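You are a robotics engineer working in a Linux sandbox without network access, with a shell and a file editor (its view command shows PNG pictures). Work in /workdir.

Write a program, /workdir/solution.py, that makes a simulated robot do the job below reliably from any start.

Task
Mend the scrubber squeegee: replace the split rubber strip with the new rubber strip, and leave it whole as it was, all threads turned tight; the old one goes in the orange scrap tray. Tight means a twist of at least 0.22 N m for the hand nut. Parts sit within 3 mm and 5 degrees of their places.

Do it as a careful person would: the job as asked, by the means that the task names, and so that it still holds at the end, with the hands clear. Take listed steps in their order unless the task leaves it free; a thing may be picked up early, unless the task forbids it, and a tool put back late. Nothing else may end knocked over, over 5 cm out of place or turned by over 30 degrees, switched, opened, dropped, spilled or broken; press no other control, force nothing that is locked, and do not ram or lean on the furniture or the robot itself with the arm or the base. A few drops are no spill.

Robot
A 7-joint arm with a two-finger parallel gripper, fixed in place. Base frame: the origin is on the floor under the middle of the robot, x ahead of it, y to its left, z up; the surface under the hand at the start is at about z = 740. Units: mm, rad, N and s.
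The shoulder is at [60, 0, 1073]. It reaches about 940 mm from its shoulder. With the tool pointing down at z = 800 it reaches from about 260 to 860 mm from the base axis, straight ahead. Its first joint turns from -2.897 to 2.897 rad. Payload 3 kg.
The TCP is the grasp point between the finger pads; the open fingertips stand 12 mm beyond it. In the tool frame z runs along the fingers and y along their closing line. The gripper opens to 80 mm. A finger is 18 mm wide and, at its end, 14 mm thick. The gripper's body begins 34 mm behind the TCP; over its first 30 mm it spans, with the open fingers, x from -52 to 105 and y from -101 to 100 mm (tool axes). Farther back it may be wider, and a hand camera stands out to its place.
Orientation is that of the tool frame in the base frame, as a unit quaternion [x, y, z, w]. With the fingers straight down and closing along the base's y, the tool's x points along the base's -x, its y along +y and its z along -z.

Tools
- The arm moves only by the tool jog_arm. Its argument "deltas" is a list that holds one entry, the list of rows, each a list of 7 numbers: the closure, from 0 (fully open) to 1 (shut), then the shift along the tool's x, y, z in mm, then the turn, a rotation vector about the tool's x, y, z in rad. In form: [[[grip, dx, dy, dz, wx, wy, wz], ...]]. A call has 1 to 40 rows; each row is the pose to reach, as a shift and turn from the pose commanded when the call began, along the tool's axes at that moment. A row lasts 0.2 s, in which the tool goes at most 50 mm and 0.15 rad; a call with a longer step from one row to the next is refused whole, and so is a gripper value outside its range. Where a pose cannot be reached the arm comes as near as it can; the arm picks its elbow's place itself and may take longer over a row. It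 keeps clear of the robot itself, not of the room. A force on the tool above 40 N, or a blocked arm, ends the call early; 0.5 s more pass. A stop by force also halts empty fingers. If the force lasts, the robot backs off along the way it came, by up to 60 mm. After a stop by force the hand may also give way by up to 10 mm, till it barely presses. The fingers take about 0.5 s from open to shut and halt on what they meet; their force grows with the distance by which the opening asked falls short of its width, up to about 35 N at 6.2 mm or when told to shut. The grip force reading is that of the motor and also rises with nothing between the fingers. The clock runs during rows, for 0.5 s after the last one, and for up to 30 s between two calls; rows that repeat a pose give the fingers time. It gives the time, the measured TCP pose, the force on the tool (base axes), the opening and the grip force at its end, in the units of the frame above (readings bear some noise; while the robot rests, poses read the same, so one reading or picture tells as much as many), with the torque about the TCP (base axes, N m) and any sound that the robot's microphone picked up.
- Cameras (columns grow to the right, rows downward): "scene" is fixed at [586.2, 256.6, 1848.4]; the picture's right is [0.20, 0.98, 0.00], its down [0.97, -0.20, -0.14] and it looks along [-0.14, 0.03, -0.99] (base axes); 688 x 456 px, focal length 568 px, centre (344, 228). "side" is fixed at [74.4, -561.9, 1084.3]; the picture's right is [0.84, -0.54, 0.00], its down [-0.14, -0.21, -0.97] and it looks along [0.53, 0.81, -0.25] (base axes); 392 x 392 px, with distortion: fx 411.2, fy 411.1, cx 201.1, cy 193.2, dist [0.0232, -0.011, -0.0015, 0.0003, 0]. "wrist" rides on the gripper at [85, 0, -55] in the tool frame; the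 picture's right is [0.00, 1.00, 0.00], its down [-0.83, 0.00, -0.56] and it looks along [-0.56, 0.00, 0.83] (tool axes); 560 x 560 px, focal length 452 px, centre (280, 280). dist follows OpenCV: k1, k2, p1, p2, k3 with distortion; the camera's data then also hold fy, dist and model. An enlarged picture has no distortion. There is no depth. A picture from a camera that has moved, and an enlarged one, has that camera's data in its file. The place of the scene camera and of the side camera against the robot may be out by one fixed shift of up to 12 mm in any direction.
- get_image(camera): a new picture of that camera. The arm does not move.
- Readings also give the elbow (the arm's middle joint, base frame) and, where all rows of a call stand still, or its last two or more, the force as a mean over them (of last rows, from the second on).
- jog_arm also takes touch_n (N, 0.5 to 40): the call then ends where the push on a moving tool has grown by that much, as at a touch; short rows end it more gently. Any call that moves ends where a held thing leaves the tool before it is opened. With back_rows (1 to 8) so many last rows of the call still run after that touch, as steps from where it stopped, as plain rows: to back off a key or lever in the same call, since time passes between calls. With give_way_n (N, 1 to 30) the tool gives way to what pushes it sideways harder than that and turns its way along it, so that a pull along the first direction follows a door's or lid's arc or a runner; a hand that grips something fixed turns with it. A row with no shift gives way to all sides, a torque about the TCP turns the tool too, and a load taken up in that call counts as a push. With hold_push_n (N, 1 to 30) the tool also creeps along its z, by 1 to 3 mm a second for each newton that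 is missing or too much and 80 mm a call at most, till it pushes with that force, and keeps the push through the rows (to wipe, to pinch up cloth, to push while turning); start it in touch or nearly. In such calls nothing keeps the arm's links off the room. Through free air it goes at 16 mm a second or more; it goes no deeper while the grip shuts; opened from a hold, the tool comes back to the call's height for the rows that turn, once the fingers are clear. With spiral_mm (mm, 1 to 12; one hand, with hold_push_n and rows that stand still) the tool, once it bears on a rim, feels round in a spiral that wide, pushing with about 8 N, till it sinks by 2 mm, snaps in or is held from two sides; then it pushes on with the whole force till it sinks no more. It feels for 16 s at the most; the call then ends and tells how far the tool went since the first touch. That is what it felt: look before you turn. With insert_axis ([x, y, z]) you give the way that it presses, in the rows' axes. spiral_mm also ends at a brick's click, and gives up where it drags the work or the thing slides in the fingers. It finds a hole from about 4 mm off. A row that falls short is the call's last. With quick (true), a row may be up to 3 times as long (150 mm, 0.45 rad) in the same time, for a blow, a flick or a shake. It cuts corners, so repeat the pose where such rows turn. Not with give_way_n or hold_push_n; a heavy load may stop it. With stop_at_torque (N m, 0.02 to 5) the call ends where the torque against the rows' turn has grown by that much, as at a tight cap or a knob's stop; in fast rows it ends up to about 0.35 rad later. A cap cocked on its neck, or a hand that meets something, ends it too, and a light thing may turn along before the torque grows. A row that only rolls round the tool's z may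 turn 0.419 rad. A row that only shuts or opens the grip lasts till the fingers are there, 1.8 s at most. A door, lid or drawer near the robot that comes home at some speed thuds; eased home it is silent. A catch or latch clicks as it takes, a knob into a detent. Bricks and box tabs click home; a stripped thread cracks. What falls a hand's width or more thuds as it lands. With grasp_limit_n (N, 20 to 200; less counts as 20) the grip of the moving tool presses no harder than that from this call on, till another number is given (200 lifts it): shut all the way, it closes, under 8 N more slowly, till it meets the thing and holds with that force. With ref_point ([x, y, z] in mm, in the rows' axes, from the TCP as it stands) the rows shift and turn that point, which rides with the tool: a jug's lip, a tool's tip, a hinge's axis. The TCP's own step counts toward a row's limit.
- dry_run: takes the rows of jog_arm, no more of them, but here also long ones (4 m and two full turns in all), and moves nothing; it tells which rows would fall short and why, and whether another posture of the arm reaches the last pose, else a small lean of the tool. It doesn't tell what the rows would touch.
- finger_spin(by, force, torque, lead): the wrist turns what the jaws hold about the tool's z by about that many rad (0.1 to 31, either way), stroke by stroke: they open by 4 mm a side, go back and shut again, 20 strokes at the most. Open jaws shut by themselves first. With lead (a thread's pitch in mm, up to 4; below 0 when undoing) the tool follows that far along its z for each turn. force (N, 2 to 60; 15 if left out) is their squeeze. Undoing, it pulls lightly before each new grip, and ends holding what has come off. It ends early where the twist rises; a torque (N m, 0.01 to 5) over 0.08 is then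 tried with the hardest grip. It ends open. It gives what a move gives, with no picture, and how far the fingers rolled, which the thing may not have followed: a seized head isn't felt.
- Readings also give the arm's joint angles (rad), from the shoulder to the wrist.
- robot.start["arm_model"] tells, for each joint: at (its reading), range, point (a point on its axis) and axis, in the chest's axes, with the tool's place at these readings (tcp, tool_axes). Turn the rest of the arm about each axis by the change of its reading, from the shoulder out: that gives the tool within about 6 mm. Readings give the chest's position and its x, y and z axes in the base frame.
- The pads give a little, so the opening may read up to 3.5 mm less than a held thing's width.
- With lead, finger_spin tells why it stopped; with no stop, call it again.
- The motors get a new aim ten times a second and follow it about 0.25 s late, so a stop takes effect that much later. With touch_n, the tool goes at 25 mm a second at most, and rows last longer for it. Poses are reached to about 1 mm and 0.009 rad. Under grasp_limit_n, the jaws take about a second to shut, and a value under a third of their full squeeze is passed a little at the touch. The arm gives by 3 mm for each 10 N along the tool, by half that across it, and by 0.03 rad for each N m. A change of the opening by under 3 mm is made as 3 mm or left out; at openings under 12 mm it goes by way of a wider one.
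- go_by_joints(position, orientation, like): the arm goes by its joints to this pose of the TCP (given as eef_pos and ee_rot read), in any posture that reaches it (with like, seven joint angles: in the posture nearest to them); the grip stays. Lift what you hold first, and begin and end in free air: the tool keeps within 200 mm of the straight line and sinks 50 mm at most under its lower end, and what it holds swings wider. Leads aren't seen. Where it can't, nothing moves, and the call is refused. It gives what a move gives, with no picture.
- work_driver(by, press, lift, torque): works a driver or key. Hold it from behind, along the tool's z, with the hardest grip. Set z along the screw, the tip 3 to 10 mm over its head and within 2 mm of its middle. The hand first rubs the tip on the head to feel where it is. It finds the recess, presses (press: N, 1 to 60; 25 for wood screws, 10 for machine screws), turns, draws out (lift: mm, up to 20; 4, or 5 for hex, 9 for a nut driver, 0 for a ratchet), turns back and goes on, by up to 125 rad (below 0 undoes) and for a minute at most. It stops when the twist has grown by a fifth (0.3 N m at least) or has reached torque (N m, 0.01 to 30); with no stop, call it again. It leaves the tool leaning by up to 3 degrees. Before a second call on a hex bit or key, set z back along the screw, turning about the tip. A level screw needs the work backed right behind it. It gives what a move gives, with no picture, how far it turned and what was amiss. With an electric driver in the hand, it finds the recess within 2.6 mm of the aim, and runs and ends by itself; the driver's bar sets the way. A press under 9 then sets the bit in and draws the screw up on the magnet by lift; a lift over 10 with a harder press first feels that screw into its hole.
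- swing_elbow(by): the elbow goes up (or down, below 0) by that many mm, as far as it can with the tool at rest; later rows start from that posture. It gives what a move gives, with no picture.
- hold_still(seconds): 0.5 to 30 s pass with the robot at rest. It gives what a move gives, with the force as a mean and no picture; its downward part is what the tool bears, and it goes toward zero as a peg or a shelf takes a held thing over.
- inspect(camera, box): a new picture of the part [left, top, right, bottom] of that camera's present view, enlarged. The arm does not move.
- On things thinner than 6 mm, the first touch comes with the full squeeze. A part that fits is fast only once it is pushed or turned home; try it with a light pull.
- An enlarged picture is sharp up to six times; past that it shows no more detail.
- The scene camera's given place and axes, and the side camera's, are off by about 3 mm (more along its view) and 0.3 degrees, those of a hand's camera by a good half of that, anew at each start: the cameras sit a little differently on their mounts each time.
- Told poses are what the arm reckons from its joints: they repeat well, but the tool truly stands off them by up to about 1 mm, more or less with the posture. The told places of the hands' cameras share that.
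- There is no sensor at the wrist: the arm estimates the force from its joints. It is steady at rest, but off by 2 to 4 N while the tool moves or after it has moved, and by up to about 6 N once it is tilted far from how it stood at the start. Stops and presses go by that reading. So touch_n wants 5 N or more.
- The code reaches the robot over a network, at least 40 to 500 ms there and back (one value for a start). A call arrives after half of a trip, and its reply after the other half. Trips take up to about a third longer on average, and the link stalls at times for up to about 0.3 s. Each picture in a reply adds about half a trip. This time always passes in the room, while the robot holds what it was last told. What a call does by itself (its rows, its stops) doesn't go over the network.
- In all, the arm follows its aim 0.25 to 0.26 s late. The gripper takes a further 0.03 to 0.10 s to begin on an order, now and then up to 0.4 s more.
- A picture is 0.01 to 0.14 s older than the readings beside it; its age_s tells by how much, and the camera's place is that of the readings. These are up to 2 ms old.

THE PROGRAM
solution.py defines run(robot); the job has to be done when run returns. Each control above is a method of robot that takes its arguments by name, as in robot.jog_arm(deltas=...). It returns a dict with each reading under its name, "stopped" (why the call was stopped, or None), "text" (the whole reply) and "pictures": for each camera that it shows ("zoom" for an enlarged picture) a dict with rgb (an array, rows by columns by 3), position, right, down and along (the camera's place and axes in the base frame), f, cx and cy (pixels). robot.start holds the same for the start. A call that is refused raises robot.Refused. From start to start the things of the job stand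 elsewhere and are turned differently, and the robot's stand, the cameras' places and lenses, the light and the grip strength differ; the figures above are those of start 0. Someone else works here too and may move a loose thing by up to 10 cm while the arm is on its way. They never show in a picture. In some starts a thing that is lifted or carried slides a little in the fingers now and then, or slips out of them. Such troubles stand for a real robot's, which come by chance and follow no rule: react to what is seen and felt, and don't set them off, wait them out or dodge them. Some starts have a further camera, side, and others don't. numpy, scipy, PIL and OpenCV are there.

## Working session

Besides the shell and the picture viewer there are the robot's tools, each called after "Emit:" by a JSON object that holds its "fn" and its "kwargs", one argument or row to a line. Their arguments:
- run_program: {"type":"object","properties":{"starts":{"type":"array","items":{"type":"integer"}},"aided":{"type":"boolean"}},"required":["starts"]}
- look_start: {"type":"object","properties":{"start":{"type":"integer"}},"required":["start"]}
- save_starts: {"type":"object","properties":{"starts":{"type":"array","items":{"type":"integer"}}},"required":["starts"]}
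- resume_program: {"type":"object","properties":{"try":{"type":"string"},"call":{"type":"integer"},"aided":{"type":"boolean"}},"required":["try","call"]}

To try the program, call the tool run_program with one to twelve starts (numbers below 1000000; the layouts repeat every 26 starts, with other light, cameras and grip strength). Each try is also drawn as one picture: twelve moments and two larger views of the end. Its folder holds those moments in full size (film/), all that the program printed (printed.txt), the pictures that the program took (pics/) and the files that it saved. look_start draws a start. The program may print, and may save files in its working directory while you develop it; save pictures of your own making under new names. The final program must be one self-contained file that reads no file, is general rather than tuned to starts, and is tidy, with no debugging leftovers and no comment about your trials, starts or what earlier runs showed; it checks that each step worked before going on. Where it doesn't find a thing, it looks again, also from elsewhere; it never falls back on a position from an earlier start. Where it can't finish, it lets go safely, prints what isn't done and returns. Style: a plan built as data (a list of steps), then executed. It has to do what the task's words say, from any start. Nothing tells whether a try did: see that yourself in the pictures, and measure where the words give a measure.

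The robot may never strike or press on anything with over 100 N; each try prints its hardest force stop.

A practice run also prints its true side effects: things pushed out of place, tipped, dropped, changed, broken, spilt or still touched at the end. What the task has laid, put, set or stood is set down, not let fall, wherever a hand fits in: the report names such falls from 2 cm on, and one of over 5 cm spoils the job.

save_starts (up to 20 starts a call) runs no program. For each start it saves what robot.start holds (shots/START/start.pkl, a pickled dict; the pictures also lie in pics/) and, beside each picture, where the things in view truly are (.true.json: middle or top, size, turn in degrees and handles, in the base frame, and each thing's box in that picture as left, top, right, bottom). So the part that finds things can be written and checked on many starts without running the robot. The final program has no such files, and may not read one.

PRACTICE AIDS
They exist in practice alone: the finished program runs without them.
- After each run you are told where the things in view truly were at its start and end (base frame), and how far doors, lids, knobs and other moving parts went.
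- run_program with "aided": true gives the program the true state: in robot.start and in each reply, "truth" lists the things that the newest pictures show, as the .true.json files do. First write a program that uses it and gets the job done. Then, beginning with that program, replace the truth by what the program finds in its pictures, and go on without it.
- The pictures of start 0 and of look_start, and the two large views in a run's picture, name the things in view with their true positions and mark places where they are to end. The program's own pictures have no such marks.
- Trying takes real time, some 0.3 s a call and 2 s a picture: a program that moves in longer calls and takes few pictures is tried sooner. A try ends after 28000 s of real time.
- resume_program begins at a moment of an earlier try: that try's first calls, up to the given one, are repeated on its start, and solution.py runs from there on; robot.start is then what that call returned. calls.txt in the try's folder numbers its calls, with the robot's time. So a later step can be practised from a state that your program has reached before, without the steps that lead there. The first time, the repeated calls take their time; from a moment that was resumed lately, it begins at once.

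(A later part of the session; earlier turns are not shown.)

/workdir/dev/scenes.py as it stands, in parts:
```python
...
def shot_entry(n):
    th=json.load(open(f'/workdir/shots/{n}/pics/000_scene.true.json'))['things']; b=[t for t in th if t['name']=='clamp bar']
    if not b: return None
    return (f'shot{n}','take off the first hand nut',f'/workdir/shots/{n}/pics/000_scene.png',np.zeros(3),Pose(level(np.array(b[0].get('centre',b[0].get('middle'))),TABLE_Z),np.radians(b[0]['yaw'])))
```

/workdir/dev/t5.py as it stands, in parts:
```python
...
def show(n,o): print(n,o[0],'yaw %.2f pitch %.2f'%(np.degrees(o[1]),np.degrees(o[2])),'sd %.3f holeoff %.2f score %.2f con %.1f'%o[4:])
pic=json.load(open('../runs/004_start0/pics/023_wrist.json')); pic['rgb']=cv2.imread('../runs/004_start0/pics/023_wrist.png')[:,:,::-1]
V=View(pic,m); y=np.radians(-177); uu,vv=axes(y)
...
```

View /workdir/view/barretry.png

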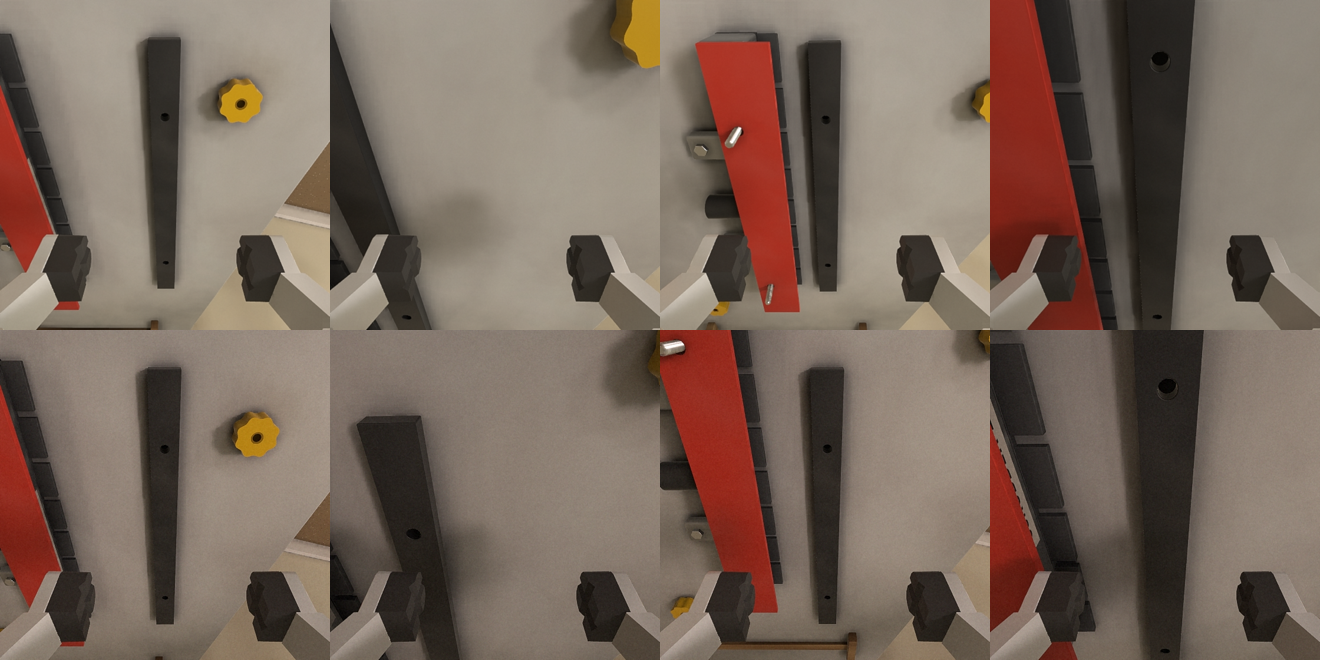

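Emit:
{"fn": "run_program", "kwargs": {
  "starts": [3024,3025,48213,97351,152907,264418,377762,451039,586124,693857,745210,918463]
}}

```text
start 3024: the program ran to its end; ended at 942 s after 568 calls; force stops 0; side effects: none; picture: runs/106_start3024/film.png
truly, at the start (base frame, mm): scrubber squeegee middle [366.0, -167.0, 771.0], turned -138.0 degrees; new rubber strip middle [685.0, 70.0, 756.0], turned 136.0 degrees; clamp bar middle [356.0, -157.0, 786.0], turned -138.0 degrees; hand nut middle [430.0, -90.0, 799.0], turned -138.0 degrees; hand nut middle [282.0, -224.0, 799.0], turned -138.0 degrees; split rubber strip middle [351.0, -152.0, 778.0], turned -138.0 degrees; orange scrap tray top [234.0, -413.0, 744.0], turned -128.0 degrees; squeegee leaflet middle [672.0, -350.0, 873.0], turned -154.0 degrees; scrap tray middle [234.0, -413.0, 755.0], turned -128.0 degrees
truly, at the end (base frame, mm): scrubber squeegee middle [369.0, -166.0, 771.0], turned -139.0 degrees; new rubber strip middle [356.0, -150.0, 778.0], turned -139.0 degrees; clamp bar middle [361.0, -156.0, 786.0], turned -139.0 degrees; hand nut middle [435.0, -90.0, 799.0], turned -149.0 degrees; hand nut middle [285.0, -222.0, 799.0], turned 33.0 degrees; split rubber strip middle [234.0, -415.0, 746.0], turned 141.0 degrees; orange scrap tray top [234.0, -413.0, 744.0], turned -128.0 degrees; scrap tray middle [234.0, -413.0, 755.0], turned -128.0 degrees
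The first hand nut is tight at 0.33 N m.
The second hand nut is tight at 0.31 N m.
The squeegee is mended.

start 3025: the program ran to its end; ended at 1150 s after 610 calls; force stops 1, the hardest at 40 N; side effects: none; picture: runs/106_start3025/film.png
truly, at the start (base frame, mm): scrubber squeegee middle [500.0, 264.0, 771.0], turned -96.0 degrees; new rubber strip middle [520.0, 574.0, 756.0], turned 174.0 degrees; clamp bar middle [486.0, 266.0, 786.0], turned -96.0 degrees; hand nut middle [497.0, 365.0, 799.0], turned -96.0 degrees; hand nut middle [476.0, 166.0, 799.0], turned -96.0 degrees; split rubber strip middle [479.0, 267.0, 778.0], turned -96.0 degrees; orange scrap tray top [511.0, -114.0, 744.0], turned -92.0 degrees; strip rest middle [520.0, 574.0, 747.0], turned 174.0 degrees; squeegee leaflet middle [747.0, 226.0, 873.0], turned -90.0 degrees
truly, at the end (base frame, mm): scrubber squeegee middle [493.0, 262.0, 771.0], turned -98.0 degrees; new rubber strip middle [471.0, 266.0, 778.0], turned -99.0 degrees; clamp bar middle [478.0, 264.0, 786.0], turned -99.0 degrees; hand nut middle [494.0, 363.0, 799.0], turned -112.0 degrees; hand nut middle [464.0, 165.0, 799.0], turned 56.0 degrees; split rubber strip middle [512.0, -113.0, 746.0], turned 178.0 degrees; orange scrap tray top [511.0, -114.0, 744.0], turned -92.0 degrees
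lay the clamp bar on the studs: the edges of the clamp bar are not where they should be
The first hand nut is tight at 0.38 N m.
The second hand nut is tight at 0.35 N m.
The squeegee is mended.

start 48213: the program ran to its end; ended at 1068 s after 568 calls; force stops 0; side effects: none; picture: runs/106_start48213/film.png
truly, at the start (base frame, mm): scrubber squeegee middle [500.0, 264.0, 771.0], turned -96.0 degrees; new rubber strip middle [520.0, 574.0, 756.0], turned 174.0 degrees; clamp bar middle [486.0, 266.0, 786.0], turned -96.0 degrees; hand nut middle [497.0, 365.0, 799.0], turned -96.0 degrees; hand nut middle [476.0, 166.0, 799.0], turned -96.0 degrees; split rubber strip middle [479.0, 267.0, 778.0], turned -96.0 degrees; orange scrap tray top [511.0, -114.0, 744.0], turned -92.0 degrees; squeegee leaflet middle [747.0, 226.0, 873.0], turned -90.0 degrees; strip rest middle [520.0, 574.0, 747.0], turned 174.0 degrees
truly, at the end (base frame, mm): scrubber squeegee middle [500.0, 266.0, 771.0], turned -97.0 degrees; new rubber strip middle [479.0, 270.0, 778.0], turned -97.0 degrees; clamp bar middle [487.0, 268.0, 786.0], turned -97.0 degrees; hand nut middle [499.0, 367.0, 799.0], turned -101.0 degrees; hand nut middle [474.0, 169.0, 799.0], turned -124.0 degrees; split rubber strip middle [513.0, -112.0, 746.0], turned 178.0 degrees; orange scrap tray top [511.0, -114.0, 744.0], turned -92.0 degrees; scrap tray middle [511.0, -114.0, 755.0], turned -92.0 degrees
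The first hand nut is tight at 0.35 N m.
The second hand nut is tight at 0.31 N m.
The squeegee is mended.

start 97351: the program ran to its end; ended at 877 s after 508 calls; force stops 0; side effects: none; picture: runs/106_start97351/film.png
truly, at the start (base frame, mm): scrubber squeegee middle [277.0, 671.0, 771.0], turned -33.0 degrees; new rubber strip middle [9.0, 828.0, 756.0], turned -123.0 degrees; clamp bar middle [269.0, 659.0, 786.0], turned -33.0 degrees; hand nut middle [186.0, 714.0, 799.0], turned -33.0 degrees; hand nut middle [353.0, 605.0, 799.0], turned -33.0 degrees; split rubber strip middle [265.0, 653.0, 778.0], turned -33.0 degrees; orange scrap tray top [519.0, 409.0, 744.0], turned -47.0 degrees
truly, at the end (base frame, mm): scrubber squeegee middle [268.0, 667.0, 771.0], turned -35.0 degrees; new rubber strip middle [255.0, 650.0, 778.0], turned -35.0 degrees; clamp bar middle [260.0, 656.0, 786.0], turned -34.0 degrees; hand nut middle [178.0, 713.0, 799.0], turned 123.0 degrees; hand nut middle [343.0, 599.0, 799.0], turned 147.0 degrees; split rubber strip middle [520.0, 409.0, 746.0], turned -137.0 degrees; orange scrap tray top [519.0, 409.0, 744.0], turned -47.0 degrees; scrap tray middle [519.0, 409.0, 755.0], turned -47.0 degrees
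The first hand nut is tight at 0.38 N m.
The second hand nut is tight at 0.30 N m.
The squeegee is mended.

start 152907: the program ran to its end; ended at 1107 s after 569 calls; force stops 0; side effects: none; picture: runs/106_start152907/film.png
truly, at the start (base frame, mm): scrubber squeegee middle [461.0, -295.0, 771.0], turned -132.0 degrees; new rubber strip middle [658.0, -55.0, 756.0], turned 138.0 degrees; clamp bar middle [451.0, -286.0, 786.0], turned -132.0 degrees; hand nut middle [518.0, -211.0, 799.0], turned -132.0 degrees; hand nut middle [384.0, -360.0, 799.0], turned -132.0 degrees; split rubber strip middle [445.0, -281.0, 778.0], turned -132.0 degrees; orange scrap tray top [237.0, -491.0, 744.0], turned -136.0 degrees; scrap tray middle [237.0, -491.0, 755.0], turned -136.0 degrees
truly, at the end (base frame, mm): scrubber squeegee middle [463.0, -295.0, 771.0], turned -132.0 degrees; new rubber strip middle [448.0, -280.0, 778.0], turned -132.0 degrees; clamp bar middle [452.0, -285.0, 786.0], turned -132.0 degrees; hand nut middle [520.0, -211.0, 799.0], turned -171.0 degrees; hand nut middle [385.0, -359.0, 799.0], turned 36.0 degrees; split rubber strip middle [239.0, -490.0, 746.0], turned 134.0 degrees; orange scrap tray top [237.0, -491.0, 744.0], turned -136.0 degrees; scrap tray middle [237.0, -491.0, 755.0], turned -136.0 degrees
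The first hand nut is tight at 0.31 N m.
The second hand nut is tight at 0.31 N m.
The squeegee is mended.

start 264418: the program ran to its end; ended at 949 s after 581 calls; force stops 0; side effects: none; picture: runs/106_start264418/film.png
truly, at the start (base frame, mm): scrubber squeegee middle [698.0, -166.0, 771.0], turned -145.0 degrees; new rubber strip middle [943.0, 24.0, 756.0], turned 125.0 degrees; clamp bar middle [690.0, -155.0, 786.0], turned -145.0 degrees; hand nut middle [771.0, -97.0, 799.0], turned -145.0 degrees; hand nut middle [608.0, -212.0, 799.0], turned -145.0 degrees; split rubber strip middle [685.0, -149.0, 778.0], turned -145.0 degrees; orange scrap tray top [415.0, -392.0, 744.0], turned -129.0 degrees
truly, at the end (base frame, mm): scrubber squeegee middle [701.0, -164.0, 771.0], turned -145.0 degrees; new rubber strip middle [689.0, -146.0, 778.0], turned -145.0 degrees; clamp bar middle [694.0, -153.0, 786.0], turned -145.0 degrees; hand nut middle [774.0, -95.0, 799.0], turned 75.0 degrees; hand nut middle [611.0, -210.0, 799.0], turned -167.0 degrees; split rubber strip middle [417.0, -393.0, 746.0], turned 141.0 degrees; orange scrap tray top [415.0, -392.0, 744.0], turned -129.0 degrees
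take off the second hand nut: the part slipped out of the fingers
lay the new strip on the studs: the part slipped out of the fingers
The first hand nut is tight at 0.42 N m.
The second hand nut is tight at 0.39 N m.
The squeegee is mended.

start 377762: the program ran to its end; ended at 1376 s after 713 calls; force stops 5, the hardest at 40 N; side effects: none; picture: runs/106_start377762/film.png
truly, at the start (base frame, mm): scrubber squeegee middle [366.0, -167.0, 771.0], turned -138.0 degrees; new rubber strip middle [685.0, 70.0, 756.0], turned 136.0 degrees; clamp bar middle [356.0, -157.0, 786.0], turned -138.0 degrees; hand nut middle [430.0, -90.0, 799.0], turned -138.0 degrees; hand nut middle [282.0, -225.0, 799.0], turned -138.0 degrees; split rubber strip middle [351.0, -152.0, 778.0], turned -138.0 degrees; orange scrap tray top [234.0, -413.0, 744.0], turned -128.0 degrees; scrap tray middle [234.0, -413.0, 755.0], turned -128.0 degrees; squeegee leaflet middle [672.0, -350.0, 873.0], turned -154.0 degrees
truly, at the end (base frame, mm): scrubber squeegee middle [368.0, -161.0, 771.0], turned -140.0 degrees; new rubber strip middle [354.0, -145.0, 778.0], turned -140.0 degrees; clamp bar middle [359.0, -151.0, 786.0], turned -140.0 degrees; hand nut middle [435.0, -86.0, 799.0], turned 16.0 degrees; hand nut middle [282.0, -215.0, 799.0], turned -149.0 degrees; split rubber strip middle [237.0, -411.0, 746.0], turned 143.0 degrees; orange scrap tray top [234.0, -413.0, 744.0], turned -128.0 degrees; scrap tray middle [234.0, -413.0, 755.0], turned -128.0 degrees
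take off the first hand nut: stopped in row 1: the force on the tool passed its limit at 40 N (the readings are from after the stop); the commanded pose is now the measured one
put the split strip in the scrap tray: the split strip does not come free
lay the clamp bar on the studs: the edges of the clamp bar are not where they should be
screw the first hand nut on tight: stopped in row 1: the force on the tool passed its limit at 40 N (the readings are from after the stop); the commanded pose is now the measured one
screw the first hand nut on tight: stopped in row 2: the force on the tool passed its limit at 40 N (the readings are from after the stop); the commanded pose is now the measured one
screw the first hand nut on tight: stopped in row 2: the force on the tool passed its limit at 40 N (the readings are from after the stop); the commanded pose is now the measured one
The first hand nut is tight at 0.30 N m.
The second hand nut is tight at 0.46 N m.
The squeegee is mended.

start 451039: the program ran to its end; ended at 871 s after 525 calls; force stops 0; side effects: none; picture: runs/106_start451039/film.png
truly, at the start (base frame, mm): scrubber squeegee middle [559.0, -135.0, 771.0], turned -152.0 degrees; new rubber strip middle [825.0, 24.0, 756.0], turned 118.0 degrees; clamp bar middle [553.0, -123.0, 786.0], turned -152.0 degrees; hand nut middle [641.0, -75.0, 799.0], turned -152.0 degrees; hand nut middle [465.0, -170.0, 799.0], turned -152.0 degrees; split rubber strip middle [549.0, -116.0, 778.0], turned -152.0 degrees; orange scrap tray top [343.0, -397.0, 744.0], turned -131.0 degrees
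truly, at the end (base frame, mm): scrubber squeegee middle [556.0, -130.0, 771.0], turned -153.0 degrees; new rubber strip middle [547.0, -111.0, 778.0], turned -152.0 degrees; clamp bar middle [551.0, -117.0, 786.0], turned -152.0 degrees; hand nut middle [639.0, -71.0, 799.0], turned -156.0 degrees; hand nut middle [461.0, -163.0, 799.0], turned -170.0 degrees; split rubber strip middle [343.0, -396.0, 746.0], turned 139.0 degrees; orange scrap tray top [343.0, -397.0, 744.0], turned -131.0 degrees
The first hand nut is tight at 0.34 N m.
The second hand nut is tight at 0.39 N m.
The squeegee is mended.

start 586124: the program ran to its end; ended at 988 s after 592 calls; force stops 0; side effects: none; picture: runs/106_start586124/film.png
truly, at the start (base frame, mm): scrubber squeegee middle [246.0, 571.0, 771.0], turned -50.0 degrees; new rubber strip middle [35.0, 799.0, 756.0], turned -140.0 degrees; clamp bar middle [235.0, 562.0, 786.0], turned -50.0 degrees; hand nut middle [171.0, 638.0, 799.0], turned -50.0 degrees; hand nut middle [300.0, 485.0, 799.0], turned -50.0 degrees; split rubber strip middle [230.0, 557.0, 778.0], turned -50.0 degrees; orange scrap tray top [561.0, 382.0, 744.0], turned -45.0 degrees; scrap tray middle [561.0, 382.0, 755.0], turned -45.0 degrees; squeegee leaflet middle [408.0, 740.0, 873.0], turned -34.0 degrees
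truly, at the end (base frame, mm): scrubber squeegee middle [247.0, 566.0, 771.0], turned -51.0 degrees; new rubber strip middle [230.0, 552.0, 778.0], turned -51.0 degrees; clamp bar middle [236.0, 557.0, 786.0], turned -51.0 degrees; hand nut middle [173.0, 635.0, 799.0], turned 113.0 degrees; hand nut middle [299.0, 480.0, 799.0], turned -173.0 degrees; split rubber strip middle [561.0, 383.0, 746.0], turned -135.0 degrees; orange scrap tray top [561.0, 382.0, 744.0], turned -45.0 degrees
screw the first hand nut on tight: the nut is not where it should be
The first hand nut is tight at 0.34 N m.
The second hand nut is tight at 0.38 N m.
The squeegee is mended.

start 693857: the program ran to its end; ended at 1044 s after 638 calls; force stops 0; side effects: none; picture: runs/106_start693857/film.png
truly, at the start (base frame, mm): scrubber squeegee middle [516.0, 241.0, 771.0], turned -98.0 degrees; new rubber strip middle [547.0, 550.0, 756.0], turned 172.0 degrees; clamp bar middle [502.0, 243.0, 786.0], turned -98.0 degrees; hand nut middle [516.0, 342.0, 799.0], turned -98.0 degrees; hand nut middle [488.0, 144.0, 799.0], turned -98.0 degrees; split rubber strip middle [495.0, 244.0, 778.0], turned -98.0 degrees; orange scrap tray top [570.0, -147.0, 744.0], turned -82.0 degrees; scrap tray middle [570.0, -147.0, 755.0], turned -82.0 degrees
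truly, at the end (base frame, mm): scrubber squeegee middle [509.0, 246.0, 771.0], turned -99.0 degrees; new rubber strip middle [489.0, 249.0, 778.0], turned -99.0 degrees; clamp bar middle [496.0, 248.0, 786.0], turned -99.0 degrees; hand nut middle [511.0, 347.0, 799.0], turned 77.0 degrees; hand nut middle [480.0, 149.0, 799.0], turned 64.0 degrees; split rubber strip middle [569.0, -145.0, 746.0], turned -172.0 degrees; orange scrap tray top [570.0, -147.0, 744.0], turned -82.0 degrees; scrap tray middle [570.0, -147.0, 755.0], turned -82.0 degrees
lay the new strip on the studs: the new strip is not in its seat
The first hand nut is tight at 0.30 N m.
The second hand nut is tight at 0.32 N m.
The squeegee is mended.

start 745210: the program ran to its end; ended at 1019 s after 602 calls; force stops 0; side effects: none; picture: runs/106_start745210/film.png
truly, at the start (base frame, mm): scrubber squeegee middle [698.0, -166.0, 771.0], turned -145.0 degrees; new rubber strip middle [943.0, 24.0, 756.0], turned 125.0 degrees; clamp bar middle [690.0, -155.0, 786.0], turned -145.0 degrees; hand nut middle [771.0, -97.0, 799.0], turned -145.0 degrees; hand nut middle [608.0, -212.0, 799.0], turned -145.0 degrees; split rubber strip middle [685.0, -149.0, 778.0], turned -145.0 degrees; orange scrap tray top [415.0, -392.0, 744.0], turned -129.0 degrees; scrap tray middle [415.0, -392.0, 755.0], turned -129.0 degrees
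truly, at the end (base frame, mm): scrubber squeegee middle [697.0, -166.0, 771.0], turned -147.0 degrees; new rubber strip middle [686.0, -148.0, 778.0], turned -147.0 degrees; clamp bar middle [689.0, -155.0, 786.0], turned -147.0 degrees; hand nut middle [773.0, -100.0, 799.0], turned 20.0 degrees; hand nut middle [605.0, -209.0, 799.0], turned -168.0 degrees; split rubber strip middle [416.0, -392.0, 746.0], turned 141.0 degrees; orange scrap tray top [415.0, -392.0, 744.0], turned -129.0 degrees; scrap tray middle [415.0, -392.0, 755.0], turned -129.0 degrees
The first hand nut is tight at 0.38 N m.
The second hand nut is tight at 0.37 N m.
The squeegee is mended.

start 918463: the program ran to its end; ended at 1008 s after 582 calls; force stops 0; side effects: none; picture: runs/106_start918463/film.png
truly, at the start (base frame, mm): scrubber squeegee middle [342.0, 543.0, 771.0], turned -41.0 degrees; new rubber strip middle [100.0, 737.0, 756.0], turned -131.0 degrees; clamp bar middle [333.0, 532.0, 786.0], turned -41.0 degrees; hand nut middle [258.0, 598.0, 799.0], turned -41.0 degrees; hand nut middle [408.0, 467.0, 799.0], turned -41.0 degrees; split rubber strip middle [328.0, 527.0, 778.0], turned -41.0 degrees; orange scrap tray top [548.0, 334.0, 744.0], turned -36.0 degrees; scrap tray middle [548.0, 334.0, 755.0], turned -36.0 degrees
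truly, at the end (base frame, mm): scrubber squeegee middle [339.0, 545.0, 771.0], turned -42.0 degrees; new rubber strip middle [324.0, 529.0, 778.0], turned -41.0 degrees; clamp bar middle [330.0, 534.0, 786.0], turned -41.0 degrees; hand nut middle [255.0, 600.0, 799.0], turned 106.0 degrees; hand nut middle [404.0, 468.0, 799.0], turned -43.0 degrees; split rubber strip middle [547.0, 337.0, 746.0], turned -125.0 degrees; orange scrap tray top [548.0, 334.0, 744.0], turned -36.0 degrees; scrap tray middle [548.0, 334.0, 755.0], turned -36.0 degrees
The first hand nut is tight at 0.30 N m.
The second hand nut is tight at 0.35 N m.
The squeegee is mended.
```

View /workdir/runs/106_start377762/film.png

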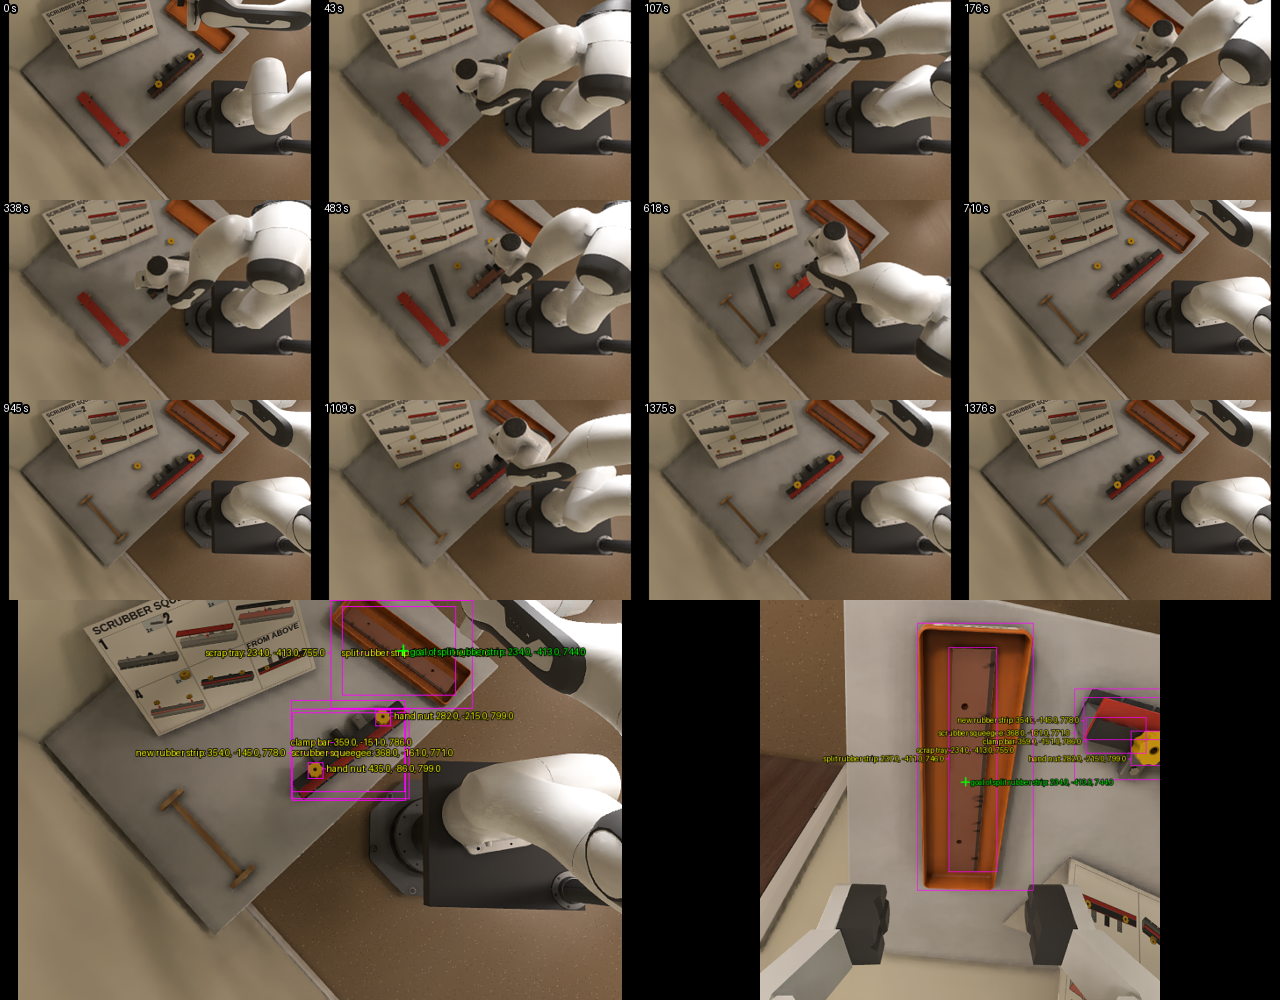

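```bash
cd /workdir; cmp solution.py runs/106_start377762/solution.py && cmp solution.py runs/103_start712/solution.py && echo same file
ls -d runs/10[3-6]_* | wc -l
echo mended: $(grep -l "The squeegee is mended" runs/10[3-6]_*/printed.txt | wc -l)
echo tries with slips: $(grep -l "slipped" runs/10[3-6]_*/printed.txt | wc -l)
cat runs/10[3-6]_*/printed.txt | grep -v "is tight\|mended" | sed 's/^[^:]*: //' | cut -c1-60 | sort | uniq -c | sort -rn
cat runs/10[3-6]_*/printed.txt | grep -o "tight at [0-9.]*" | awk '{print $3}' | sort -n | sed -n '1p;$p'
grep -n "open(\|DEV\|truth" solution.py | grep -v "arm.open\|self.open\|def open"
grep go_by_joints runs/106_start377762/calls.txt | awk '{printf "%s(%s) ", $1, $2}'; echo; ls runs/106_start377762/pics | grep png | tr '\n' ' ' | sed 's/_wrist.png/w/g; s/_scene.png/S/g'
```

```text
same file
48
mended: 48
tries with slips: 5
      6 the part slipped out of the fingers
      6 the nut is not where it should be
      5 the edges of the clamp bar are not where they should be
      5 stopped in row 1: the force on the tool passed its limit at 
      3 the split strip does not come free
      2 stopped in row 2: the force on the tool passed its limit at 
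      1 the new strip sits askew in the fingers
      1 the new strip is not in its seat
0.30
0.49
1(3.2) 3(9.1) 29(55.7) 30(58.6) 32(60.9) 34(65.1) 51(98.3) 52(100.4) 54(104.9) 110(249.0) 111(251.1) 113(255.3) 170(401.2) 171(404.0) 173(408.5) 194(453.6) 195(456.8) 197(461.4) 211(487.2) 212(489.6) 214(494.4) 243(552.4) 244(553.7) 246(558.7) 279(620.3) 280(622.7) 282(626.9) 290(642.3) 291(645.5) 293(649.9) 325(707.0) 326(709.5) 328(712.7) 395(854.6) 396(856.9) 398(860.9) 452(942.2) 453(944.2) 455(948.3) 523(1051.2) 524(1053.3) 526(1057.2) 563(1116.1) 564(1118.2) 566(1122.0) 711(1372.0) 712(1375.0) 
000S 000_side.png 000w 002S 006w 008w 011w 014w 016w 019w 022w 024w 027w 029w 032w 035w 040S 042S 046w 048w 068S 072w 074w 111w 113w 127w 129w 133w 142S 145w 147w 180w 182w 194w 196w 201w 210S 213w 215w 222w 227w 236S 239w 241w 254S 257w 259w 265w 271w 275w 284w 288S 291w 294w 300w 305w 307w 310w 313w 315w 321w 326S 330w 333w 337S 340w 343w 349w 352w 355w 357w 359w 361w 363w 369w 373S 376w 378w 383w 385w 389w 391w 393w 396w 399w 422w 424w 446S 449w 451w 504S 507w 509w 577S 580w 582w 611w 614w 618S 621w 623w 628w 630w 634w 636w 638w 640w 643w 666w 668w 763w 765w 770S 
```

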